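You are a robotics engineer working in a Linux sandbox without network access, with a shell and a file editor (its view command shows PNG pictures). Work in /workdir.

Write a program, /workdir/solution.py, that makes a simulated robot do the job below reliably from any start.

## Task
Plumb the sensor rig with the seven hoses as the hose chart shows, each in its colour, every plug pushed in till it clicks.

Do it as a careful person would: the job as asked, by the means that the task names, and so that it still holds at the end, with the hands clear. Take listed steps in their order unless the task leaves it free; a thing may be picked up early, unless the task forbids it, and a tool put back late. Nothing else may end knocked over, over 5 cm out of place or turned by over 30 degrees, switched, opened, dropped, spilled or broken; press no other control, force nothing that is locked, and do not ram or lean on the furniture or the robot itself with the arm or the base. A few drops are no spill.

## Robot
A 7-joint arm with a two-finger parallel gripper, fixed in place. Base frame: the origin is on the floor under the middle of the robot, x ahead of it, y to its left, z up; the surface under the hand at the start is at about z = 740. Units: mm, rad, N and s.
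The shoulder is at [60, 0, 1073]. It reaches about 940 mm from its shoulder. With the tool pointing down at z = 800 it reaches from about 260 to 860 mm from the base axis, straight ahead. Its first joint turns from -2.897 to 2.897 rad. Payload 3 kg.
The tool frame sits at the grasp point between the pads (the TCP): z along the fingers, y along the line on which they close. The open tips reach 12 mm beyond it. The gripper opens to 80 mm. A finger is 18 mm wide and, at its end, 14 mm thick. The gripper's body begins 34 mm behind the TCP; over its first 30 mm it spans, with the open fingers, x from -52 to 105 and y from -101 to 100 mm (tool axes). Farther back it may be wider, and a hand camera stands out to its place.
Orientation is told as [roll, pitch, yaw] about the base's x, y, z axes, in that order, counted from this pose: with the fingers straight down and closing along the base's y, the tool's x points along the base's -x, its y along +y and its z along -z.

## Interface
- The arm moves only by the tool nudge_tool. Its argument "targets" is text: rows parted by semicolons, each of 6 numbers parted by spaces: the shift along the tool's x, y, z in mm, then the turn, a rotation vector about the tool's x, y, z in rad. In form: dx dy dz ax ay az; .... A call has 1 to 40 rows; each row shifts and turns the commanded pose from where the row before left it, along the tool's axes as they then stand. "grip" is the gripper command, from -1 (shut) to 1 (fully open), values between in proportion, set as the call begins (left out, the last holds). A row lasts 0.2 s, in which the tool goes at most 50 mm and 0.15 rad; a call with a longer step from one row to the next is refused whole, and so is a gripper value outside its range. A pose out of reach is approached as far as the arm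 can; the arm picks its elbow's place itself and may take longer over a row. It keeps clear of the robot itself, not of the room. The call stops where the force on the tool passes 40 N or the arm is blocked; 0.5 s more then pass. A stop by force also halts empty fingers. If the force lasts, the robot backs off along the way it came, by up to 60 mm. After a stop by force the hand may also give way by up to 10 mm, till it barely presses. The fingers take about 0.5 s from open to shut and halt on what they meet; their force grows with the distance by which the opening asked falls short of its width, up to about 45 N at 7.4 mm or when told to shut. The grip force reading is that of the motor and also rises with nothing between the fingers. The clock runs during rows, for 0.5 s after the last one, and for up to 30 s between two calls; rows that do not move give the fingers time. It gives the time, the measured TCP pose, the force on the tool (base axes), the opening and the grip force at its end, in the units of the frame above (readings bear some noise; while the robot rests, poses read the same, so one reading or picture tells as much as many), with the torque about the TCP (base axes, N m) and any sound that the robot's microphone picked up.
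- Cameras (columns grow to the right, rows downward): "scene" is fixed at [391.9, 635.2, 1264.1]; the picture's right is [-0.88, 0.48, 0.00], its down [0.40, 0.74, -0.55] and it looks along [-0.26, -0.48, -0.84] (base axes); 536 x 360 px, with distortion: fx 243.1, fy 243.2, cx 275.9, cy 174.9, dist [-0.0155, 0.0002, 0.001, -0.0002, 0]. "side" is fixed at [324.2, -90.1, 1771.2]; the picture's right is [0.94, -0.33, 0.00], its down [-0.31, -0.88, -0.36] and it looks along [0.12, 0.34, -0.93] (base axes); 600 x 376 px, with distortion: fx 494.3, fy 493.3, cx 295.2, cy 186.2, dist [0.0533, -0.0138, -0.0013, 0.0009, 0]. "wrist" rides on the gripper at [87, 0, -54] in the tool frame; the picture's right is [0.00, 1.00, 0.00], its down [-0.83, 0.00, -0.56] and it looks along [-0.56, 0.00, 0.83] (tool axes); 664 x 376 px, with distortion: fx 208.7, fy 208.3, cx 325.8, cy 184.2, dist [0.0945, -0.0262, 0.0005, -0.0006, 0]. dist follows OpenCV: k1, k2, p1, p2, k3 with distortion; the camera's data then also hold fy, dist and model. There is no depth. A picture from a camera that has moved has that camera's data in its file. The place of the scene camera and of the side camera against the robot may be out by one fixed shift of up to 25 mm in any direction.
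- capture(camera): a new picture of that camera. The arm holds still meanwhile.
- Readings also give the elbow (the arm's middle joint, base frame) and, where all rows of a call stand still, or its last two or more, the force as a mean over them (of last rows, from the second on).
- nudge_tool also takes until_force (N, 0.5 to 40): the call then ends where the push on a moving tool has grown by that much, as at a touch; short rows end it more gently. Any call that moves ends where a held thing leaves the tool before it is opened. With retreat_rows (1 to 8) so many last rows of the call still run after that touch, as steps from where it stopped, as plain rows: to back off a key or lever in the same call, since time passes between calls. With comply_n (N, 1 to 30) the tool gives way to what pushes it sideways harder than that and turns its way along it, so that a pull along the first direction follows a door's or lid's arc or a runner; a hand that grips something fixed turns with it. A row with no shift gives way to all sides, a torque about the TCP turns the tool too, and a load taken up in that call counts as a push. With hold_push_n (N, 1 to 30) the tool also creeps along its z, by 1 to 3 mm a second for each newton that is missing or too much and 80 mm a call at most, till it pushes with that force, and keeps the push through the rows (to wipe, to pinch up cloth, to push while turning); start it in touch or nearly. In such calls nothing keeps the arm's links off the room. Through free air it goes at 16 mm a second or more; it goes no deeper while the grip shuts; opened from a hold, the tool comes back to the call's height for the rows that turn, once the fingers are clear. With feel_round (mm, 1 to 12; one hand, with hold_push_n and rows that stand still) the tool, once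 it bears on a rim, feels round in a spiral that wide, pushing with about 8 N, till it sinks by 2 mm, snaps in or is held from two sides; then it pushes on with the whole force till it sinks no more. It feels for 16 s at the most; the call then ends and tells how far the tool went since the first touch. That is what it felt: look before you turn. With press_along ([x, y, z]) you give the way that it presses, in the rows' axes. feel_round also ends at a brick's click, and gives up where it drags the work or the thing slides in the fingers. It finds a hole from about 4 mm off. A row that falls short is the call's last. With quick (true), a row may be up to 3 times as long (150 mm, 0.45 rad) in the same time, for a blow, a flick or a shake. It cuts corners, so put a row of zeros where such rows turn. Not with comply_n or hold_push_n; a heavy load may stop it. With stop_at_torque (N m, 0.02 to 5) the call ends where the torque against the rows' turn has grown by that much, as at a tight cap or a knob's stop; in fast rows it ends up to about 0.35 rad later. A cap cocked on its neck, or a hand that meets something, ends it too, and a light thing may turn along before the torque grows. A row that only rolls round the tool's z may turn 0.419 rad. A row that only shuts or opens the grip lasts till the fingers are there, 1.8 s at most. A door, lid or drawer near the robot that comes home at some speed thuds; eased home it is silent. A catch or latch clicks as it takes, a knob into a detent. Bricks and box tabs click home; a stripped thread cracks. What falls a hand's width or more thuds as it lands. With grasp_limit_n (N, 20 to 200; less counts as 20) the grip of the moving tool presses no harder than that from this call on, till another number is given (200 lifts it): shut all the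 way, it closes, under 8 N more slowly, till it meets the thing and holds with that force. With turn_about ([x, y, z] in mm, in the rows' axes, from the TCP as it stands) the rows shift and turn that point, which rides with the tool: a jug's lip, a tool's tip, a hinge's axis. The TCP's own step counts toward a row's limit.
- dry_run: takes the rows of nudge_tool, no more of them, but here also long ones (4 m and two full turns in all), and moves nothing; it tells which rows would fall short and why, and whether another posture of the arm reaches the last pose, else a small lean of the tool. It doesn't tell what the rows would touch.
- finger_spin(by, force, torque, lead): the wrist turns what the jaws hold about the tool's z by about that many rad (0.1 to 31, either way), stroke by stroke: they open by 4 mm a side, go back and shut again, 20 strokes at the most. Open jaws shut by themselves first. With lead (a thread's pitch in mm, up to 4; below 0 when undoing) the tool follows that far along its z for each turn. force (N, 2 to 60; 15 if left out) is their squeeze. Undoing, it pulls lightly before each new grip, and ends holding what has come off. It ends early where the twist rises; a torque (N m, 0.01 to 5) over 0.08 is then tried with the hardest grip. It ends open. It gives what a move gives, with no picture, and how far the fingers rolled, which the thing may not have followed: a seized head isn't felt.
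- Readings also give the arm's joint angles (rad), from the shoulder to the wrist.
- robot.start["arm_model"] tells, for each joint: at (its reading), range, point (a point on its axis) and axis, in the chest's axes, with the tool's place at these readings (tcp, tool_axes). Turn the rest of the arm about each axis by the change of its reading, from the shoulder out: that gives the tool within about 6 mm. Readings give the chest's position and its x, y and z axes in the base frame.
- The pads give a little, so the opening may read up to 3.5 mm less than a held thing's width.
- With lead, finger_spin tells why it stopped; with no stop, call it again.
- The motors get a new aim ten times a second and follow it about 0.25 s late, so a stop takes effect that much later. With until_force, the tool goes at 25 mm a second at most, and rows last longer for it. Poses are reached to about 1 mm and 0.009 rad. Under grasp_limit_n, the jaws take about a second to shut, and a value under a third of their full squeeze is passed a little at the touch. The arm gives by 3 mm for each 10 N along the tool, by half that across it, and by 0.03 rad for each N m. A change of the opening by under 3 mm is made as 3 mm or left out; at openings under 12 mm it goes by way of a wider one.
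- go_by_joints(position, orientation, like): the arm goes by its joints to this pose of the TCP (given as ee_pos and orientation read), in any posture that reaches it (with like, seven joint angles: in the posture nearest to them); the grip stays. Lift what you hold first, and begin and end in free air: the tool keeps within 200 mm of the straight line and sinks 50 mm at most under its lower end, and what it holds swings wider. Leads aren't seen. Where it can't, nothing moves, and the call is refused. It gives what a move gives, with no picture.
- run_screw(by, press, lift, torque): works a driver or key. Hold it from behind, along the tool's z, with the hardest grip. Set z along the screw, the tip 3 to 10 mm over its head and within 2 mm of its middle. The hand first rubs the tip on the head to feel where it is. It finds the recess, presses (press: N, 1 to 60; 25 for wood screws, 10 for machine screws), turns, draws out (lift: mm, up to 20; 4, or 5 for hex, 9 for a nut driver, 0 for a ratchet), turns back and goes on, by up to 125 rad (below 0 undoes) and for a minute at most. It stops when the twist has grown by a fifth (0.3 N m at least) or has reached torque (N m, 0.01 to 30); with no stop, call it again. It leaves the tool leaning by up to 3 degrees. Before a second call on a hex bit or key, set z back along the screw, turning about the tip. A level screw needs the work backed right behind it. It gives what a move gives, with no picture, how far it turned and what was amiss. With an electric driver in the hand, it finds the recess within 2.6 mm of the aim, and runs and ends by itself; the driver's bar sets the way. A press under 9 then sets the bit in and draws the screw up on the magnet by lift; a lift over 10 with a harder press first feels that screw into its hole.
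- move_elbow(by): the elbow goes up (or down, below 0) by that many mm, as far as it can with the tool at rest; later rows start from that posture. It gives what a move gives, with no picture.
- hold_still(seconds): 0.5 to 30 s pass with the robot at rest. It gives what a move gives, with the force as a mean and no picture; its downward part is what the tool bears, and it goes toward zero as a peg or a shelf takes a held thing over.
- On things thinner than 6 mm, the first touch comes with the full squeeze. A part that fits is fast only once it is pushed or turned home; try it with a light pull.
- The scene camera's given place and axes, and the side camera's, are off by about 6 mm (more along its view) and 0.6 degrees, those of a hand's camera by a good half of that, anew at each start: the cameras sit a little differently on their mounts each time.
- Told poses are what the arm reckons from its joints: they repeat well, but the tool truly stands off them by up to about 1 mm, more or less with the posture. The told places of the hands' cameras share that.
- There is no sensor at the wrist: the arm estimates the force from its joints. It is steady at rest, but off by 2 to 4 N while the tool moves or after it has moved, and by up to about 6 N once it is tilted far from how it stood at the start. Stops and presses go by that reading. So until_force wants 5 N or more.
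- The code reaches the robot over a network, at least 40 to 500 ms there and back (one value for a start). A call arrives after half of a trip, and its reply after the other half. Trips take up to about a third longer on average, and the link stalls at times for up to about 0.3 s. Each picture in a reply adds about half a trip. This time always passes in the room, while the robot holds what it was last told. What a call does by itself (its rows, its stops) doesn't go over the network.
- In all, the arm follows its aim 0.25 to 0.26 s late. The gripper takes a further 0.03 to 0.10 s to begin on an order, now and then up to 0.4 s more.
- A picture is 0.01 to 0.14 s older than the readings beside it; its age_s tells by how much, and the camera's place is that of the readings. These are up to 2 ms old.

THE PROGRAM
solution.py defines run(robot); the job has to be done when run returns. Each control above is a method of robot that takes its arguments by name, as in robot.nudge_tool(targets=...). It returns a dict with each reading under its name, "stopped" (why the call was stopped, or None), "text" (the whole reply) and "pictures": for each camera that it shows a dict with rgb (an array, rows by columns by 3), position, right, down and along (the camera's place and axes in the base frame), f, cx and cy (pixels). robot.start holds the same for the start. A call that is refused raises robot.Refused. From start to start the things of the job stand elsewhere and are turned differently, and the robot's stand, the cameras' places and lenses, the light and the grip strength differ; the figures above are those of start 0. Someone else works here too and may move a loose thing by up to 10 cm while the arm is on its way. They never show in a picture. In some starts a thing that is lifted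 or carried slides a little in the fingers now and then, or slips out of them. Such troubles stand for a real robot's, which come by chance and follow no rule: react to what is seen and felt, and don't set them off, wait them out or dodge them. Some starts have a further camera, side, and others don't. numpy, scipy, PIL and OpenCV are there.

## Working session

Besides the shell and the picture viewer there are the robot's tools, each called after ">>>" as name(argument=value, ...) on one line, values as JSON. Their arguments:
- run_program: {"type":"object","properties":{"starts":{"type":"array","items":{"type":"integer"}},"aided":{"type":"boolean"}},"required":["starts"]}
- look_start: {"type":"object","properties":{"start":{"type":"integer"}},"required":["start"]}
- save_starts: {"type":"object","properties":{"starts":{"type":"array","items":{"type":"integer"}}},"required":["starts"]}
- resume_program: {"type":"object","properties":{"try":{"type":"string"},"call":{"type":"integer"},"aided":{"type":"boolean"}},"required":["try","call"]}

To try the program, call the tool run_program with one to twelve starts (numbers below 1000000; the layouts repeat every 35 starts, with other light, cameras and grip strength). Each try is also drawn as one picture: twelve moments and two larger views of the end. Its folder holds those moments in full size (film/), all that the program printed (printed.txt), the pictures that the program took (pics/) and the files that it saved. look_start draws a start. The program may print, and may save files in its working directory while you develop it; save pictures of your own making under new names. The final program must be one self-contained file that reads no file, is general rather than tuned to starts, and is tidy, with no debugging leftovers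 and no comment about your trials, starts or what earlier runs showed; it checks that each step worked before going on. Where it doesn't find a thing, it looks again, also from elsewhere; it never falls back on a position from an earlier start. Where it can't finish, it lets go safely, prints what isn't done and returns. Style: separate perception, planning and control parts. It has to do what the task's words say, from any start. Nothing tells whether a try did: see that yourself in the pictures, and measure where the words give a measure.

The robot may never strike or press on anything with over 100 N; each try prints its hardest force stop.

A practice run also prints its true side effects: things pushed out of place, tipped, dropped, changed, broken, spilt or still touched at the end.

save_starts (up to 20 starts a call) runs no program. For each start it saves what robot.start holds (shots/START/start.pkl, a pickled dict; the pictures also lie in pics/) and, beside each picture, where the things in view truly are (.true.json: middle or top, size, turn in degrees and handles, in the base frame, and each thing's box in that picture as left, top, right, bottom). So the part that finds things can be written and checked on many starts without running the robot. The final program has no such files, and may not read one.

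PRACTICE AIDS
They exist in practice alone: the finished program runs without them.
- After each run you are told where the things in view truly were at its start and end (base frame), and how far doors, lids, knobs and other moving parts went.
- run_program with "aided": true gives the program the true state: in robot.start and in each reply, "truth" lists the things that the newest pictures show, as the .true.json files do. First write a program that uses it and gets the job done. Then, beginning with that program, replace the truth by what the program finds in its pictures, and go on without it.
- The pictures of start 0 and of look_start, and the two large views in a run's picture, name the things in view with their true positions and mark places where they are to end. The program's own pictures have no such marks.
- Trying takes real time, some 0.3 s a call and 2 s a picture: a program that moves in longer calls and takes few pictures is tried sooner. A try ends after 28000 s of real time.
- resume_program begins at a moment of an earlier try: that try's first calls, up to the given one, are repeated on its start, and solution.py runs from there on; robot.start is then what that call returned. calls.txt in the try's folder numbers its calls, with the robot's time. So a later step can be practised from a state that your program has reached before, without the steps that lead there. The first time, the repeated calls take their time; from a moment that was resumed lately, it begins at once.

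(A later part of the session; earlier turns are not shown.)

```bash
cd /workdir && cat src/e_job.py
```

```text
RIG_MIDDLE = (20, -65, 55)
ROUND_LOOKS = ((100, -30, 270), (180, -10, 230), (265, 10, 260), (265, -35, 230))   # heading, tilt, distance
CLOSE_LOOKS = ((-20, -40), (70, 40))
WIDE_LOOKS = ((-70, -40), (40, 50), (150, -40))
HOLE_SEARCH = ((0, 0), (0, 1.8), (0, -1.8), (-2, 0), (2, 0), (0, 3.6), (0, -3.6))
OVER_TURN = 0.6         # the pads spring back by about so much after they have been made to slip
# Steps of a push as (force in N, rocking in degrees): in the hold that turned the plug, and in a firm one.
FIRST_PUSH = ((24, 0), (24, 1), (25, 1), (25, 2), (25, 0))
FIRM_PUSH = ((26, 0), (30, 0), (32, 0), (30, 1), (30, 1), (30, 2.5), (30, 2), (30, 3.5), (30, 2.5), (32, 0))
GIVE = 0.45             # of the arm along the tool, in mm for each N
STANDING_OUT = ("blue", "yellow", "red")   # the hoses that can be told from the rig in the hand's shade
GOES = 4                # at a port in one hold
SETBACKS = 20


class Plumber:
    """Carries out the job, one plug at a time."""

    def __init__(self, robot):
        self.arm = Arm(robot)
        self.eye = Eye(self.arm)
        self.rig = None
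        self.mats = None
        self.seated = set()
        self.lying = {colour: [] for colour, _ in CHART}
        self.tried = []
        self.expected = {}
        self.hose = ""
        self.holding = None
        self.taken = None
        self.laid = None
        self.set_downs = []
        self.stuck = set()
        self.setbacks = 0

    @property
    def anchor(self):
        """The place of the port that already holds one end of the hose in work."""
        return next((self.rig.port(name) for name in self.hose if name in self.seated), None)

    # ---- finding things ----

    def look_round(self, rig, turn):
        """Views of the rig from three of its sides."""
        middle = rig.to_base(RIG_MIDDLE)
        return [self.eye.look_from(*[viewing(middle, rig.yaw + deg(heading + turn + offset), deg(tilt), distance)
                                     for offset in (0, 20, -20, 45, -45)])
                for heading, tilt, distance in ROUND_LOOKS]

    def calibrate(self, views, guesses):
        """Measure the rig's pose and the camera's mounting together; tells whether enough ports agreed."""
        rig, error, agreeing = max((fit_rig(views, guess, np.zeros(6), free_camera=True) for guess in guesses),
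                                   key=lambda fit: fit[2])
        if agreeing >= 20:
            self.rig, self.eye.error = rig, error
        for view in views:
            view.correct(self.eye.error)
        return agreeing >= 20

    def locate_rig(self):
        """Find the rig roughly, then measure it from all round; gives the views."""
        guesses = rig_guesses([View(picture) for picture in self.arm.robot.start["pictures"].values()])
        self.arm.grip(OPENING)
        for turn in (0, 30, -30, 15, -15, 45, -45, 0):
            if guesses:
                views = self.look_round(guesses[0], turn / 2)
            else:
                bench = 560 * level(deg(turn)) + UP * BENCH_Z
                views = [self.eye.look_from(viewing(bench, deg(turn + 180), deg(-20), 420))]
            guesses = rig_guesses(views)
            if len(views) > 1 and guesses and self.calibrate(views, guesses):
                self.eye.gains = colour_gains(views, self.rig)
                return views
        raise Trouble("the rig was not made out")

    def survey(self):
        """Find the rig, and the hoses on both of its sides; the far-flung views also sharpen the calibration."""
        round_rig = self.locate_rig()
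        left, right = self.rig.to_base([(0, 200, MAT), (0, -320, MAT)])
        over_left, over_right = (self.eye.look_over(centre, WIDE_LOOKS) for centre in (left, right))
        self.calibrate(round_rig + over_left + over_right, [self.rig])
        self.spot(over_left, ("red", "yellow", "blue", "green"), left, 230)
        self.spot(over_right, ("white",), right, 230)
        self.mats = Mats(self.rig, self.loose())

    def spot(self, views, colours, centre, reach, on_rig=False):
        """Renew what is known about the loose plugs around a point."""
        standing = [Plug(self.rig.port(name) + UP * BARREL_HALF, -UP) for name in self.seated]
        for colour in colours:
            found = [plug for plug in loose_plugs(views, colour, self.rig, centre, reach, on_rig)
                     if apart(plug, standing, 13)]
            elsewhere = [plug for plug in self.lying[colour]
                         if np.abs(plug.centre - centre)[:2].max() > reach and apart(plug, found, 12)]
            self.lying[colour] = found + elsewhere

    def forget(self, colour, plugs):
        self.lying[colour] = [plug for plug in self.lying[colour] if plug not in plugs]

    def loose(self, but=()):
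        return [plug for plugs in self.lying.values() for plug in plugs if plug not in but]

    def obstacles(self, but=()):
        return Obstacles(self.rig, self.seated, self.loose(but), self.mats)

    def hose_ends(self, colour, plug):
        """The known plugs of the hose that a plug belongs to."""
        return [other for other in self.lying[colour]
                if colour != "white" or np.linalg.norm(other.centre - plug.centre) < 45]

    def ways_in(self, hold):
        obstacles = self.obstacles()
        return {name: insertions(self.rig.port(name), hold, obstacles) for name in self.hose}

    def cost_of_starting(self, colour, plug, ways_in):
        """How hard it is to take a new hose by this plug and to lay out its other end."""
        grasps = plan_grasps(plug, self.obstacles(but=[plug]))
        ends = self.hose_ends(colour, plug)
        laying, _, _ = plan_lay_out(self.rig, ways_in, plug, curl_of(plug, ends), self.mats,
                                    self.obstacles(ends), self.loose(ends))
        failures = sum(np.linalg.norm(plug.centre - place) < 15 for place in self.tried)
        return (grasps[0][0] if grasps else 500) + laying + 150 * failures + 0.03 * np.linalg.norm(plug.centre[:2])

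    def choose_plug(self, colour):
        """The known plug to take next: the free end of the hose in work, or one of a new hose."""
        plugs, anchor = self.lying[colour], self.anchor
        expected = self.expected.get(self.hose, anchor)
        supplied = [plug for plug in plugs if has_twin(plug, plugs, self.rig)]
        if expected is None:
            ways_in = self.ways_in(lying_hold(deg(45)))
            return min(supplied or plugs, key=lambda plug: self.cost_of_starting(colour, plug, ways_in), default=None)
        if colour == "white" and anchor is not None:
            plugs = [plug for plug in plugs if not has_twin(plug, plugs, self.rig) and facing_rig(plug, self.rig) < 0.7]
        if anchor is not None:
            plugs = [plug for plug in plugs if np.linalg.norm(plug.centre - anchor) < 340]
        return min(plugs, default=None, key=lambda plug: np.linalg.norm(plug.centre - expected)
                   + 150 * sum(np.linalg.norm(plug.centre - place) < 15 for place in self.tried))

    def find_plug(self, colour):
        """Look for the next plug where it should be, then farther round; gives it with the views of it."""
        first = self.expected.get(self.hose)
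        if first is None and self.lying[colour]:
            first = getattr(self.choose_plug(colour), "centre", None)
        places = [(first, 130, 0.0, False)] if first is not None else []
        sides = (230, -340) if first is not None and self.rig.to_rig(first)[1] > -60 else (-340, 230)
        places += [(self.rig.to_base((10, y, MAT)), 200, deg(turn), y == -60)
                   for turn in (0, 70) for y in (sides[0], -60, sides[1])]
        for centre, reach, turn, on_rig in places:
            views = self.eye.look_over(centre, WIDE_LOOKS if reach > 150 else CLOSE_LOOKS, turn)
            self.spot(views, [colour], centre, reach, on_rig)
            plug = self.choose_plug(colour)
            if plug and np.abs(plug.centre - centre)[:2].max() < reach + 20:
                return plug, views
        raise Trouble("no loose %s plug was found" % colour)

    def empty_ports(self):
        return [name for name in PORTS if name not in self.seated]

    def track_rig(self, views, least_shift):
        """Follow the rig if the views show that it has been shifted; tells whether it was."""
        empty = self.empty_ports()
        rig, _, agreeing = fit_rig(views, self.rig, self.eye.error, False, empty)
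        needed = min(3, len(empty))
        if agreeing < needed and len(empty) > 3:
            for guess in rig_guesses(views[:1]):
                guess.origin[2] = self.rig.origin[2]
                rig, _, agreeing = fit_rig(views, guess, self.eye.error, False, empty)
                agreeing -= 2
        shift = np.linalg.norm([rig.port(name) - self.rig.port(name) for name in PORTS], axis=1).max()
        if agreeing < needed or shift < least_shift:
            return False
        self.rig = rig
        return True

    def inspect(self):
        """Look over the rig: a port whose hole shows holds no plug. After a pop, look till one is found."""
        for turn in deg([0, 70, -70]):
            views = self.eye.look_over(self.rig.to_base(RIG_MIDDLE), WIDE_LOOKS, turn)
            self.track_rig(views, 3)
            emptied = {name for name in self.seated
                       if any(match_port(view, self.rig.port(name), 4.0)[0] > 0.89 for view in views)}
            self.seated -= emptied
            if emptied or not self.arm.popped:
                break
        self.arm.popped = False

    # ---- handling a plug ----

    def plan_grasp(self, plug, obstacles):
        for _, pose, hold in plan_grasps(plug, obstacles)[:12]:
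            if self.arm.reaches(*self.arm.over(pose), pose):
                return pose, hold
        raise Trouble("the plug cannot be reached")

    def approach(self, colour, known, views):
        """Come to hover over a plug, measuring it from its side and from above; gives (plug, grasp, hold)."""
        arm, obstacles, plug = self.arm, self.obstacles(but=[known]), known
        as_supplied = has_twin(plug, self.lying[colour], self.rig)
        for _ in range(3):
            pose, hold = self.plan_grasp(plug, obstacles)
            aside = next((look for look in side_looks(pose, obstacles) if arm.reaches(*arm.over(look), look)),
                         pose.shifted(UP * 110))
            arm.move(*arm.over(aside), aside, grip=OPENING / 40 - 1, grasp_limit_n=200)
            arm.raise_elbow()
            beside = self.eye.look()
            arm.move(pose.at_height(aside.position[2]), pose.shifted(UP * 38 - 6 * level(pose.heading)), speed=100)
            above = self.eye.look()
            seen = measure_plug([beside, above], views, colour, plug, self.rig, as_supplied)
            if outline_match([above], colour, seen, 1.2) < 0.35 or hose_behind([beside, above], colour, seen) < 0.25:
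                self.forget(colour, [known])
                raise Trouble("the plug is no longer where it was")
            turned = abs(wrap(heading_of(seen.axis) - heading_of(plug.axis)))
            if np.linalg.norm(seen.centre - plug.centre) < 10 and turned < deg(16):
                return (seen, *grasp(seen, hold.lean, wrap(pose.heading - heading_of(plug.axis))))
            plug = seen
        raise Trouble("the plug was not made out")

    def sweep_clear(self, plug):
        """With one finger standing on a mat, brush the plug away from the mat's edge; gives the shift."""
        arm, left = self.arm, level(self.arm.pose.heading + np.pi / 2)
        away = 26 * max(left, -left, key=lambda way: self.mats.outside(plug.centre + 20 * way))
        arm.shift(UP * 2)
        arm.feel(arm.pose.shifted(away), speed=25)
        return away

    def lower_fingers(self, plug, pose):
        """Lower the open fingers round a plug, taking their height from the ground beside it."""
        arm, gap = self.arm, ground_gap(plug, pose)
        grounded = pose.position[2] - gap
        if arm.feel(pose.shifted(UP * 30), pose.shifted(UP * 12), speed=25, force=10):
            raise Trouble("something lies over the plug")
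        for turn in range(3):
            if turn == 2 and plug.centre[2] < self.rig.origin[2] + BARREL_RADIUS + MAT / 2:
                pose = pose.shifted(self.sweep_clear(plug))
            if not arm.feel(pose.at_height(grounded - 5), speed=9):
                arm.move(pose, speed=25)
                return
            if arm.pose.position[2] < grounded + 4:
                break
        arm.shift(UP * np.clip(pose.position[2] + 3 - arm.pose.position[2], 1, max(1, gap)))

    def pick(self, colour, known, views):
        """Take a lying plug by its barrel; gives the plug as it lay."""
        arm = self.arm
        self.tried.append(known.centre)
        plug, pose, hold = self.approach(colour, known, views)
        self.forget(colour, [known])
        self.expected[self.hose] = plug.centre
        self.lower_fingers(plug, pose)
        for tries_left in (2, 1, 0):
            arm.grip(0)
            if not 10 < arm.width < 13.5:
                arm.grip(OPENING)
                raise Trouble("the grasp missed the barrel")
            score, seen = fit_held([self.eye.look()], hold)
            slide = (seen.centre - hold.centre) @ hold.axis if score > 0.15 else 0.0
            if not tries_left or not 2 < abs(slide) < 12:
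                break
            arm.grip(OPENING)
            arm.shift(*[slide * unit(plug.axis * [1, 1, 0]) / 2] * 2)
        self.tried.pop()
        self.holding = hold
        return plug

    def tow(self, *poses):
        """Move a hose slowly, so that a snag shows before it pulls on the rig."""
        arm = self.arm
        for way in (poses, poses[-1:]):
            if max(-arm.force[2], np.linalg.norm(arm.force[:2])) > 12:
                break
            if not arm.feel(*way, speed=25, force=10):
                return
        raise Trouble("the hose is snagged")

    def check_hold(self):
        if self.arm.width < 9:
            raise Trouble("the plug has slipped out")

    def lay_out(self, insertion, far_plug, lay_clear):
        """Lift the hose till it hangs, and lay its far plug down on the way to the port."""
        arm, end = self.arm, insertion.at_post.at_height(TRAVEL_Z - 15)
        inward = -far_plug.axis
        above = landing(far_plug)
        if near_wrist_stop(above) or abs(unwound(end) - unwound(above)) > np.pi:
            above = replace(above, heading=end.heading)
        lifted = arm.pose.at_height(HANGING_Z)
        self.tow(lifted if lay_clear else lifted.at_height(CROSSING_Z))
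        self.check_hold()
        sides = [self.rig.to_rig(pose.position)[1] for pose in (lifted, above)]
        crossing = [replace(pose, position=self.rig.to_base((-30, side, 0))).at_height(CROSSING_Z)
                    for pose, side in zip((lifted, above), np.clip(sides, -280, 180))]
        arm.move(*(crossing if sides[0] * sides[1] < 0 else []), above.shifted(UP * 20), speed=170)
< truncated lines 294-346 >
..., name, earlier, other_side):
        """A way into a port that turns the hand little from an earlier way, or just enough to differ from it."""
        def cost(home):
            turn = abs(np.degrees(unwound(home) - unwound(earlier.home)))
            return 0.2 * turn + 30 * (other_side and turn < 35)

        return self.plan_insertion(name, self.holding, cost)

    def sight(self, name, facing, detour):
        """Come down over a port, straight or by a detour, looking at it and at the plug; gives the port's place."""
        arm, port, views = self.arm, self.rig.port(name), []
        high, low = (Pose.placing(self.holding.ball, port + UP * height, *facing) for height in (HIGH_SIGHT, LOW_SIGHT))
        if detour:
            self.tow(over_the_hoses(detour, self.holding, self.anchor))
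        for pose in (detour or high, low):
            arm.move(pose, speed=80)
            self.check_hold()
            views.append(self.eye.look())
        score, hold = fit_held(views, self.holding)
        if score > 0.15:
            self.holding = hold
        if not self.holding.sound:
            raise Trouble("the plug has slid in the fingers")
        sightings = [match_port(view, port, 8.0) for view in reversed(views)]
        return next((seen for score, seen in sightings if score > 0.7), port)

    def turn_upright(self, port, facing):
        """Press the slanted tip against the port's post till the plug hangs straight down."""
        arm, ahead = self.arm, level(facing[0])
        insertion = Insertion.into(port, self.holding, *facing)
        arm.move(insertion.at_post.shifted(UP * 14), speed=40)
        for back in (0, 5, 10):
            low = insertion.at_post.shifted(-back * ahead)
            if not arm.feel(low, speed=10) or arm.pose.position[2] < low.position[2] + 2:
                break
            arm.move(low.at_height(arm.pose.position[2] + 5).shifted(-5 * ahead), speed=20)
        else:
            raise Trouble("there is no room beside the port")
        goal = insertion.turned.position + OVER_TURN * ahead
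        arm.shift(*[(goal + 1.2 * ahead - arm.aim) / 10] * 10, until_force=20)
        for _ in range(2):
            short = (goal - arm.pose.position) @ ahead
            if 0.4 < short < 4:
                arm.shift(short * ahead)
        past = (arm.pose.position - insertion.turned.position) @ ahead
        upright = self.holding.upright(facing[1])
        self.holding = upright.turned_to(upright.ball - arm.axes.T @ ahead * past)
        arm.shift(-2 * ahead, UP * 5, UP * 5)

    def touch(self, point, facing, above, below):
        """Lower the plug's tip onto a point; gives how far it sank below it, None if it met nothing."""
        arm, pose = self.arm, Pose.placing(self.holding.ball, point + UP * BALL, *facing)
        start = pose.shifted(UP * above)
        arm.move(arm.pose.at_height(max(start.position[2], arm.pose.position[2] + 2)), start, speed=25)
        arm.move(start)
        unloaded = arm.force[2]
        if arm.feel(pose.shifted(UP * -below), speed=5, force=6) or arm.force[2] > unloaded + 4:
            return pose.position[2] - arm.pose.position[2]
        return None

    def find_hole(self, port, facing):
        """Feel the top of the port's rim, then dab round its middle till the tip sinks into the hole."""
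        ahead, left = level(facing[0]), level(facing[0] + np.pi / 2)
        rim = self.touch(port - 5.5 * ahead, facing, 5, 6)
        for forward, sideways in HOLE_SEARCH if rim is not None else ():
            depth = self.touch(port + forward * ahead + sideways * left - rim * UP, facing, 2.5, 6)
            if depth is None:
                break
            if depth > 0.9:
                return
        raise Trouble("the port's hole was not found")

    def check_gap(self, port):
        """A hose that the plug has drawn down with it would be pinched under the barrel."""
        colours = [colour for colour, ports in CHART if colour in STANDING_OUT and self.seated.issuperset(ports)]
        if colours:
            view = self.eye.look()
            if max(hose_in_gap(view, colour, port) for colour in colours) > 5:
                raise Trouble("a hose lies under the plug")

    def lag(self, target, ahead):
        """How far the hand is short of where the plug would point at a target if it were upright."""
        return (target - self.arm.pose.position - self.arm.axes @ self.holding.ball) @ ahead

    def stand_over(self, port, ahead):
        """With the tip in the hole and a light grip, shift the hand so that the plug turns upright between the pads."""
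        arm, lag = self.arm, self.lag(port, ahead)
        way = np.sign(lag) * ahead
        arm.shift(rest=1, grip=-1, grasp_limit_n=20)
        arm.shift(*[(abs(lag) + 1) * way / 10] * 10, until_force=22)
        arm.shift(np.clip(self.lag(port, way), 0, 2.5) * way)
        arm.shift(-0.8 * way, rest=1, grip=-1, grasp_limit_n=200)

    def push(self, port, facing, steps, keep_lean):
        """Push the plug down till it clicks, rocking it a little and easing forces from the side; then let up."""
        arm, across = self.arm, np.array([level(facing[0]), level(facing[0] + np.pi / 2)])
        lowest = Pose.placing(self.holding.centre, port + UP * (BARREL_HALF - 6), *facing).position[2]
        leaning, eased = np.zeros(3), np.zeros(2)
        arm.shift(*[UP * -1.4] * 4)
        for turn, (force, angle) in enumerate(steps):
            if arm.clicked or arm.pose.position[2] < lowest:
                break
            errors = 0.2 * across @ arm.force
            if keep_lean:
                errors[0] = 0.7 * self.lag(port + OVER_TURN * across[0], across[0])
            ease = (eased + (errors - errors.clip(-0.25, 0.25)).clip(-0.7, 0.7)).clip(-3.5, 3.5) - eased
            down = np.clip(0.35 * (force - arm.force[2]), 0, 3.5)
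            wanted = deg(angle) * level(facing[0] + turn * np.pi / 2)
            if not arm.rock(wanted - leaning, port, ease @ across - UP * down):
                break
            leaning, eased = wanted, eased + ease
        arm.rock(-leaning, port, UP * GIVE * max(0.0, arm.force[2] - 2))

    def regrip(self, port, facing):
        """Let the plug stand in its port and take it again, well inside the pads."""
        arm, left = self.arm, level(facing[0] + np.pi / 2)
        arm.grip(18)
        aside = np.clip((arm.pose.position - port) @ left, -3, 3) * left
        self.holding = firm_hold(facing[1])
        arm.move(Pose.placing(self.holding.centre, port + aside + UP * (BARREL_HALF + 2), *facing), speed=15)
        arm.grip(0)
        self.check_hold()

    def draw_out(self, port):
        """Work the held plug out of its port; if the rig comes up with it instead, set that back and tell so."""
        arm, start = self.arm, self.arm.pose
        for turn in range(10):
            arm.rock(deg(3 if turn % 4 in (0, 3) else -3) * level(start.heading), port, UP * 3)
            if turn % 2 and arm.pose.position[2] > start.position[2] + 11:
                break
        if arm.force[2] > -7:
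            return True
        arm.shift(*[(start.position - arm.aim) / 12] * 12)
        return False

    def push_home(self, name, port, facing):
        """Push the plug in till it clicks, with a fresh hold each time that it sticks."""
        arm, ahead = self.arm, level(facing[0])
        self.holding = self.holding.upright(facing[1])
        arm.clicked = False
        if abs(self.lag(port, ahead)) > 2.5:
            self.stand_over(port, ahead)
        self.push(port, facing, FIRST_PUSH, keep_lean=True)
        for tries_left in (3, 2, 1, 0):
            if arm.clicked:
                return
            self.regrip(port, facing)
            if tries_left == 1 and self.draw_out(port):
                raise Trouble("the plug did not click home")
            self.push(port, facing, FIRM_PUSH, keep_lean=False)
        if not arm.clicked:
            self.stuck.add(name)

    def seat(self, name, facing, detour, wary):
        """Bring the held plug from high over a port home into it."""
        try:
            port = self.sight(name, facing, detour)
            self.turn_upright(port, facing)
            self.find_hole(port, facing)
            if wary:
                self.check_gap(port)
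            self.push_home(name, port, facing)
        except Trouble:
            self.arm.shift(*[UP * 3] * 6, until_force=12)
            raise

    def insert(self, name, insertion):
        """Plug the held end into a port.

        Rising for a further go sheds any hose that was in the way, and a detour keeps it off the plug;
        the last go comes from another side.
        """
        arm = self.arm
        for go in range(GOES):
            last = go == GOES - 1
            self.check_hold()
            arm.raise_elbow()
            if self.track_rig([self.eye.look()], 6) or last:
                insertion = self.replan_insertion(name, insertion, other_side=last)
                arm.move(over_the_hoses(insertion.at_post, self.holding, self.anchor), speed=60)
            facing = insertion.home.heading, insertion.home.tilt
            ways = [None] + detours(self.rig.port(name), self.holding, facing, self.obstacles(), self.anchor)
            try:
                self.seat(name, facing, ways[go % len(ways)], wary=not last)
                break
            except Trouble:
                if last or not self.holding.sound or arm.width < 9:
                    raise
                self.tow(over_the_hoses(arm.pose, self.holding, self.anchor))
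        self.seated.add(name)
        self.holding = None
        arm.grip(22)
        arm.withdraw()

    def unplug(self, name):
        """Take hold of a seated plug and pull it out."""
        arm, port = self.arm, self.rig.port(name)
        trailing = heading_of(self.expected.get(self.hose, port) - port)
        self.seated.discard(name)
        try:
            pose = self.plan_insertion(name, firm_hold(deg(20)), lambda home: off_line(home, trailing)).firm
        finally:
            self.seated.add(name)
        arm.move(*arm.over(pose), grip=OPENING / 40 - 1, grasp_limit_n=200)
        arm.raise_elbow()
        if arm.feel(pose, speed=25, force=9):
            raise Trouble("the plug in port %s cannot be reached" % name)
        arm.grip(0)
        self.check_hold()
        self.holding, self.taken, arm.clicked = firm_hold(pose.tilt), Plug(port, level(pose.heading)), False
        if not self.draw_out(port):
            self.push(port, (pose.heading, pose.tilt), FIRM_PUSH, keep_lean=False)
            self.holding = None
            raise Trouble("the plug in port %s did not come out" % name)
        self.check_hold()
        arm.popped = False
        self.seated.discard(name)
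        self.stuck.discard(name)

    # ---- the job ----

    def plug_first_end(self, curl, shunned=()):
        """With a free hose in hand, lay out its far end away from shunned places and plug in the held one."""
        _, name, self.laid = plan_lay_out(self.rig, self.ways_in(self.holding), self.taken, curl, self.mats,
                                          self.obstacles(), self.loose() + list(shunned))
        landed = unwound(landing(self.laid))
        insertion = self.plan_insertion(name, self.holding, lambda home: dragging(unwound(home) - landed, curl))
        self.lay_out(insertion, self.laid, lay_clear=curl != 0)
        self.insert(name, insertion)

    def plug_next(self, colour):
        """Plug in one more end of the hose in work."""
        anchor = self.anchor
        self.arm.unfold()
        plug = self.taken = self.pick(colour, *self.find_plug(colour))
        if anchor is None:
            ends = self.hose_ends(colour, plug)
            self.forget(colour, ends)
        if self.holding.lean < LEAST_LEAN or abs(plug.axis[2]) > np.sin(deg(35)):
            self.set_down()
        elif anchor is None:
            self.plug_first_end(curl_of(plug, ends))
        else:
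            name = next(name for name in self.hose if name not in self.seated)
            trailing = heading_of(anchor - self.rig.port(name))
            insertion = self.plan_insertion(name, self.holding, lambda home: off_line(home, trailing))
            self.carry(insertion.at_post, anchor)
            self.insert(name, insertion)

    def start_over(self, colour):
        """The free end of the hose in work cannot be had: unplug the hose and lay it out anew."""
        if colour != "white":
            self.lying[colour] = []
        self.unplug(next(name for name in self.hose if name in self.seated))
        self.tried = []
        self.plug_first_end(0, [self.laid] if self.laid else [])

    def let_go(self):
        """Lay down whatever is held, and raise the hand."""
        arm = self.arm
        try:
            if self.holding and arm.width > 5:
                self.set_down()
        except Trouble as trouble:
            print("putting down:", trouble)
            over_rig = self.rig.floor(ring(arm.pose.position, 60)).max() > self.rig.origin[2]
            lowest = TRAVEL_Z - 40 if over_rig else self.rig.origin[2] + 45
            arm.feel(arm.pose.at_height(min(arm.pose.position[2], lowest)), speed=25)
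        self.holding = None
        arm.grip(OPENING)
        arm.withdraw()

    def plumb(self, colour, ports):
        """Plug in both ends of a hose, with a few tries to spare."""
        self.hose, self.tried, self.laid, self.set_downs = ports, [], None, []
        doubtful, misses = False, 0
        for _ in range(10):
            try:
                if doubtful:
                    self.arm.unfold()
                if doubtful or self.arm.popped:
                    self.inspect()
                if self.seated.issuperset(ports) or self.setbacks > SETBACKS:
                    return
                if misses >= 3 and self.anchor is not None:
                    misses = 0
                    self.start_over(colour)
                else:
                    self.plug_next(colour)
                doubtful, misses = False, 0
            except Trouble as trouble:
                print("%s hose %s-%s: %s" % (colour, *ports, trouble))
                doubtful, misses = True, misses + (self.holding is None)
                self.setbacks += 1
                self.let_go()

    def work(self):
        self.survey()
        for _ in range(3):
            for colour, ports in CHART:
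                self.plumb(colour, ports)
            self.inspect()
            if self.seated.issuperset(PORTS) or self.setbacks > SETBACKS:
                break
        self.arm.unfold()


def run(robot):
    plumber = Plumber(robot)
    try:
        plumber.work()
    except (Trouble, robot.Refused) as trouble:
        print("giving up:", trouble)
        plumber.arm.grip(OPENING)
    for colour, ports in CHART:
        if not (plumber.seated - plumber.stuck).issuperset(ports):
            print("not done: the %s hose from %s to %s" % (colour, *ports))
```

```bash
cd /workdir && sed -n 285,352p src/e_job.py && cat src/d_arm.py && cat src/x_exp.py
```

```text
        if near_wrist_stop(above) or abs(unwound(end) - unwound(above)) > np.pi:
            above = replace(above, heading=end.heading)
        lifted = arm.pose.at_height(HANGING_Z)
        self.tow(lifted if lay_clear else lifted.at_height(CROSSING_Z))
        self.check_hold()
        sides = [self.rig.to_rig(pose.position)[1] for pose in (lifted, above)]
        crossing = [replace(pose, position=self.rig.to_base((-30, side, 0))).at_height(CROSSING_Z)
                    for pose, side in zip((lifted, above), np.clip(sides, -280, 180))]
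        arm.move(*(crossing if sides[0] * sides[1] < 0 else []), above.shifted(UP * 20), speed=170)
        self.expected[self.hose] = far_plug.centre
        arm.raise_elbow()
        arm.shift(rest=4)
        self.check_hold()
        landed = above.shifted(UP * -55 + 15 * inward)
        toppled = replace(above.shifted(UP * -125 + 100 * inward), tilt=0.0)
        arm.move(above, landed, toppled, end, speed=100)

    def carry(self, goal, anchor):
        """Swing the free plug round the plugged end of its hose, which trails behind the hand, to above a goal."""
        arm, here, end = self.arm, self.arm.pose, over_the_hoses(goal, self.holding, anchor)
        outset, target = ((pose.position - anchor) * [1, 1, 0] for pose in (here, end))
        turn = unwound(end) - arm.wound_heading
        swing = turn + wrap(heading_of(target) - heading_of(outset) - turn)
        first, last = (min(140, np.linalg.norm(way)) for way in (outset, target))
        stages = ((0.0, first, 10), (0.25, 80, 70), (0.5, 60, 90), (0.75, 70, 90), (1.0, last, 80))
        way = [Pose(anchor + radius * level(heading_of(outset) + part * swing), here.heading + part * turn,
                    here.tilt + part * (end.tilt - here.tilt)).at_height(TRAVEL_Z + rise)
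               for part, radius, rise in stages]
        self.tow(here.shifted(UP * 30 - 10 * unit(outset)), way[0])
        self.check_hold()
        arm.move(*way[1:], end, speed=160)

    def set_down(self):
        """Lay the held plug on a handy spot and let go."""
        arm, hold, anchor = self.arm, self.holding, self.anchor
        place = plan_set_down(self.taken, anchor, self.mats, self.obstacles(), self.loose(), self.set_downs)
        self.set_downs.append(place)
        pose = Pose.placing(hold.centre, place.centre, heading_of(place.axis), -np.clip(hold.lean, deg(-15), deg(40)))
        if anchor is None:
            self.tow(arm.pose.at_height(max(TRAVEL_Z + 60, arm.pose.position[2])))
            self.tow(pose.at_height(arm.pose.position[2]))
        else:
            self.carry(pose, anchor)
        arm.raise_elbow()
        arm.move(pose.shifted(UP * 40), speed=100)
        if not arm.feel(pose.shifted(UP * 8), speed=20):
            arm.feel(pose.shifted(UP * -MAT), speed=8)
        arm.grip(OPENING)
        self.holding, self.expected[self.hose] = None, place.centre
        arm.withdraw()

    # ---- plugging in ----

    def plan_insertion(self, name, hold, cost_to_hose):
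        """The best way into a port, counting what its last pose does to the rest of the hose."""
        options = insertions(self.rig.port(name), hold, self.obstacles())
        for _, insertion in sorted(options, key=lambda option: option[0] + cost_to_hose(option[1].home))[:25]:
            if self.arm.reaches(*self.arm.over(insertion.at_post), insertion.home):
                return insertion
        raise Trouble("port %s cannot be reached" % name)

    def replan_insertion(self, name, earlier, other_side):
        """A way into a port that turns the hand little from an earlier way, or just enough to differ from it."""
        def cost(home):
            turn = abs(np.degrees(unwound(home) - unwound(earlier.home)))
            return 0.2 * turn + 30 * (other_side and turn < 35)

        return self.plan_insertion(name, self.holding, cost)


# ======================================================================================
# Control
# ======================================================================================

# Ways to shed a hose from the hand: ahead and left in mm, tilt and turn in degrees.
ESCAPES = ((-40, 0, 15, 0), (-40, 0, 15, 0), (0, 50, 0, -30), (0, -100, 0, 60), (60, 50, -30, -30),
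           (50, 0, -30, 0), (-30, 50, 30, 45), (-30, -100, 30, -90), (0, 50, -30, 45), (0, 0, 0, 0))


class Trouble(Exception):
    """A step that did not work out."""


class Arm:
    """The robot's controls in terms of poses."""

    def __init__(self, robot):
        self.robot = robot
        self.reading = robot.start
        self.aim = self.pose.position
        self.clicked = False
        self.popped = False

    def note(self, reply):
        """Keep a reply's readings and sounds."""
        if "ee_pos" in reply and "orientation" in reply:
            self.reading = reply
        self.clicked |= "snap" in str(reply.get("heard"))
        self.popped |= "pop" in str(reply.get("heard"))
        return reply

    @property
    def axes(self):
        return Rotation.from_euler("xyz", self.reading["orientation"]).as_matrix() @ np.diag([-1.0, 1.0, -1.0])

    @property
    def pose(self):
        axes = self.axes
        return Pose(np.array(self.reading["ee_pos"], float),
                    np.arctan2(axes[0, 1], -axes[1, 1]), np.arctan2(-axes[2, 0], -axes[2, 2]))

    @property
    def force(self):
        return np.array(self.reading.get("mean force") or self.reading["force"], float)

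    @property
    def width(self):
        return self.reading["grip_width"]

    @property
    def wound_heading(self):
        """The hand's heading, counted on as the wrist has turned."""
        return unwound(self.pose, self.reading["joint angles"][6])

    def _rows(self, poses, step, turn):
        """Rows that lead through the poses in steps of at most `step` and `turn`."""
        rows, position, axes = [], self.aim, self.axes
        start = np.r_[position, self.wound_heading, self.pose.tilt]
        for pose in poses:
            turning = wrap(pose.heading - start[3])
            if abs(turning) > deg(10) or near_wrist_stop(pose) == 0:
                turning = unwound(pose) - start[3]
            change = np.r_[pose.position - start[:3], turning, pose.tilt - start[4]]
            count = int(max(1, np.ceil(np.linalg.norm(change[:3]) / step), np.ceil(np.linalg.norm(change[3:]) / turn)))
            for stage in start + np.outer(np.arange(1, count + 1) / count, change):
                way = stage[:3] - position
                twist = Rotation.from_matrix(axes.T @ leaned_into_reach(stage[:3], tool_axes(*stage[3:]))).as_rotvec()
                parts = int(np.linalg.norm(twist) / (1.05 * turn)) + 1
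                for _ in range(parts):
                    rows.append(np.r_[axes.T @ way, twist] / parts)
                    axes = axes @ Rotation.from_rotvec(twist / parts).as_matrix()
                position = stage[:3]
            start = start + change
        return rows

    @staticmethod
    def _text(rows):
        return "; ".join(" ".join("%.5f" % value for value in row) for row in rows)

    def _send(self, rows, end, **options):
        """Run rows that end at the position `end`; tells whether all of them ran."""
        for first in range(0, len(rows), 40):
            if self.note(self.robot.nudge_tool(targets=self._text(rows[first:first + 40]), **options))["stopped"]:
                self.aim = self.pose.position
                return False
        self.aim = end
        return True

    def reaches(self, *poses):
        if stretch(poses[-1].position, poses[-1].axes) > FULL_STRETCH + 5:
            return False
        return "every row is in reach" in self.robot.dry_run(targets=self._text(self._rows(poses, 250, 0.7)[:40]))

    def feel(self, *poses, speed=20.0, force=7.0, **options):
        """Move slowly through poses; tells whether something was touched on the way."""
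        return not self._send(self._rows(poses, speed * 0.2, 0.05), poses[-1].position, until_force=force, **options)

    def move(self, *poses, speed=240.0, **options):
        """Move through free air."""
        ran = self._send(self._rows(poses, speed * 0.2, 0.14), poses[-1].position, **options)
        miss = self.pose.position - self.aim
        self.aim = self.aim + miss * (1.0 if np.linalg.norm(miss) > 3 else 0.4)
        wanted = leaned_into_reach(poses[-1].position, poses[-1].axes)
        if not ran or np.linalg.norm(miss) > 12 or (self.axes * wanted).sum() < 2.98:
            raise Trouble(self.reading["stopped"] or "a pose was out of reach")

    def shift(self, *shifts, rest=0, **options):
        """Shift the commanded pose by one vector a row, then stand still for `rest` rows."""
        rows = [np.r_[self.axes.T @ shift, 0, 0, 0] for shift in shifts] + [np.zeros(6)] * rest
        return self._send(rows, self.aim + np.sum(shifts, axis=0), **options)

    def rock(self, turn, point, shift):
        """Turn the hand about a point of the room while shifting it; tells whether nothing stopped it."""
        row = np.r_[self.axes.T @ shift, self.axes.T @ turn] / 3
        return self._send([row] * 3, self.aim + shift + np.cross(turn, self.aim - point),
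                          turn_about=self.pose.to_tool(point).tolist())

    def grip(self, opening, **options):
        self.shift(rest=1, grip=opening / 40 - 1, **options)

    def unfold(self):
        """Bring the arm by its joints back into an easy posture, high over the bench."""
        self.shift(*[UP * np.clip(HANGING_Z - 40 - self.pose.position[2], 0, 160) / 4] * 4)
        bearing = heading_of(self.pose.position)
        posture = [bearing, -0.25, 0.0, 2.4, 0.0, 1.0, -0.8]
        for radius, height in ((450, HANGING_Z), (520, HANGING_Z + 60), (400, HANGING_Z - 40)):
            try:
                self.note(self.robot.go_by_joints(position=(radius * level(bearing) + UP * height).tolist(),
                                                  orientation=[0.0, 0.0, float(wrap(bearing + 0.8))], like=posture))
                break
            except self.robot.Refused:
                continue
        self.aim = self.pose.position

    @property
    def skew(self):
        """How far the shoulder has turned away from the hand."""
        wrist = self.pose.position - WRIST * self.axes[:, 2]
        return abs(wrap(self.reading["joint angles"][0] - heading_of(wrist - SHOULDER)))

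    def raise_elbow(self):
        """The elbow wanders off to a side as the hand turns, which brings joints to their stops."""
        if self.skew > 0.35:
            self.note(self.robot.move_elbow(by=250))

    def withdraw(self):
        """Rise from among the hoses, backing out from under any that has caught on the hand."""
        for ahead, left, tilt, turn in ESCAPES:
            here = self.pose
            if here.position[2] > FREE_Z - 10 or not self.feel(here.at_height(FREE_Z), speed=25, force=9):
                return
            here = self.pose.shifted(UP * -10)
            aside = Pose(here.position + ahead * level(here.heading) + left * level(here.heading + np.pi / 2),
                         here.heading + deg(turn), np.clip(here.tilt + deg(tilt), -0.8, 0.9))
            self.feel(here, aside, speed=25)
        raise Trouble("the hand is caught in the hoses")

    def over(self, pose):
        """The way to a pose above the hoses: straight up from here if need be, then across."""
        here = self.pose
        rise = [here.at_height(TRAVEL_Z)] if here.position[2] < TRAVEL_Z - 10 else []
        return rise + [pose.at_height(max(TRAVEL_Z, pose.position[2]))]


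class Eye:
    """The hand's camera."""

    def __init__(self, arm):
        self.arm = arm
        self.error = np.zeros(6)
        self.gains = np.ones(3)

    def look(self):
        picture = self.arm.note(self.arm.robot.capture(camera="wrist"))["pictures"]["wrist"]
        return View(picture, self.error, self.gains, self.arm.pose, finger_corners(self.arm.width) + [PALM_EDGE])

    def look_from(self, *choices):
        """A view from the first of some poses that is in reach."""
        for pose in choices:
            way = self.arm.over(pose)
            if self.arm.reaches(*way):
                self.arm.move(*way)
                return self.look()
        raise Trouble("no place to look from is in reach")

    def look_over(self, point, offsets, turn=0.0):
        """Views of a point from the robot's side, the hand offset (outward, sideways) for each."""
        outward = heading_of(point)
        return [self.look_from(*[
            viewing(point + (out - back) * level(outward) + side * level(outward + np.pi / 2),
                    outward + np.pi + turn + deg(twist), deg(-12), 280)
            for twist in (0, 45, -45) for back in (0, 60, 120, 200, 280)]) for out, side in offsets]

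GOES = 9
DETOURS = ((35, 25), (0, 0), (5, 50), (0, 0), (45, 0), (-30, 0))
_cg = Plumber.check_gap
def _cg2(s, port):
    try: _cg(s, port)
    except Trouble: pass
    if np.linalg.norm(port - s.rig.port('C')) < 15:
        _S['go'] = _S.get('go', 0) + 1
        if _S['go'] >= 7:
            print('experiment over'); raise SystemExit
        raise Trouble('forced')
Plumber.check_gap = _cg2
_run2 = run
def run(robot):
    try: _run2(robot)
    except SystemExit: pass
```

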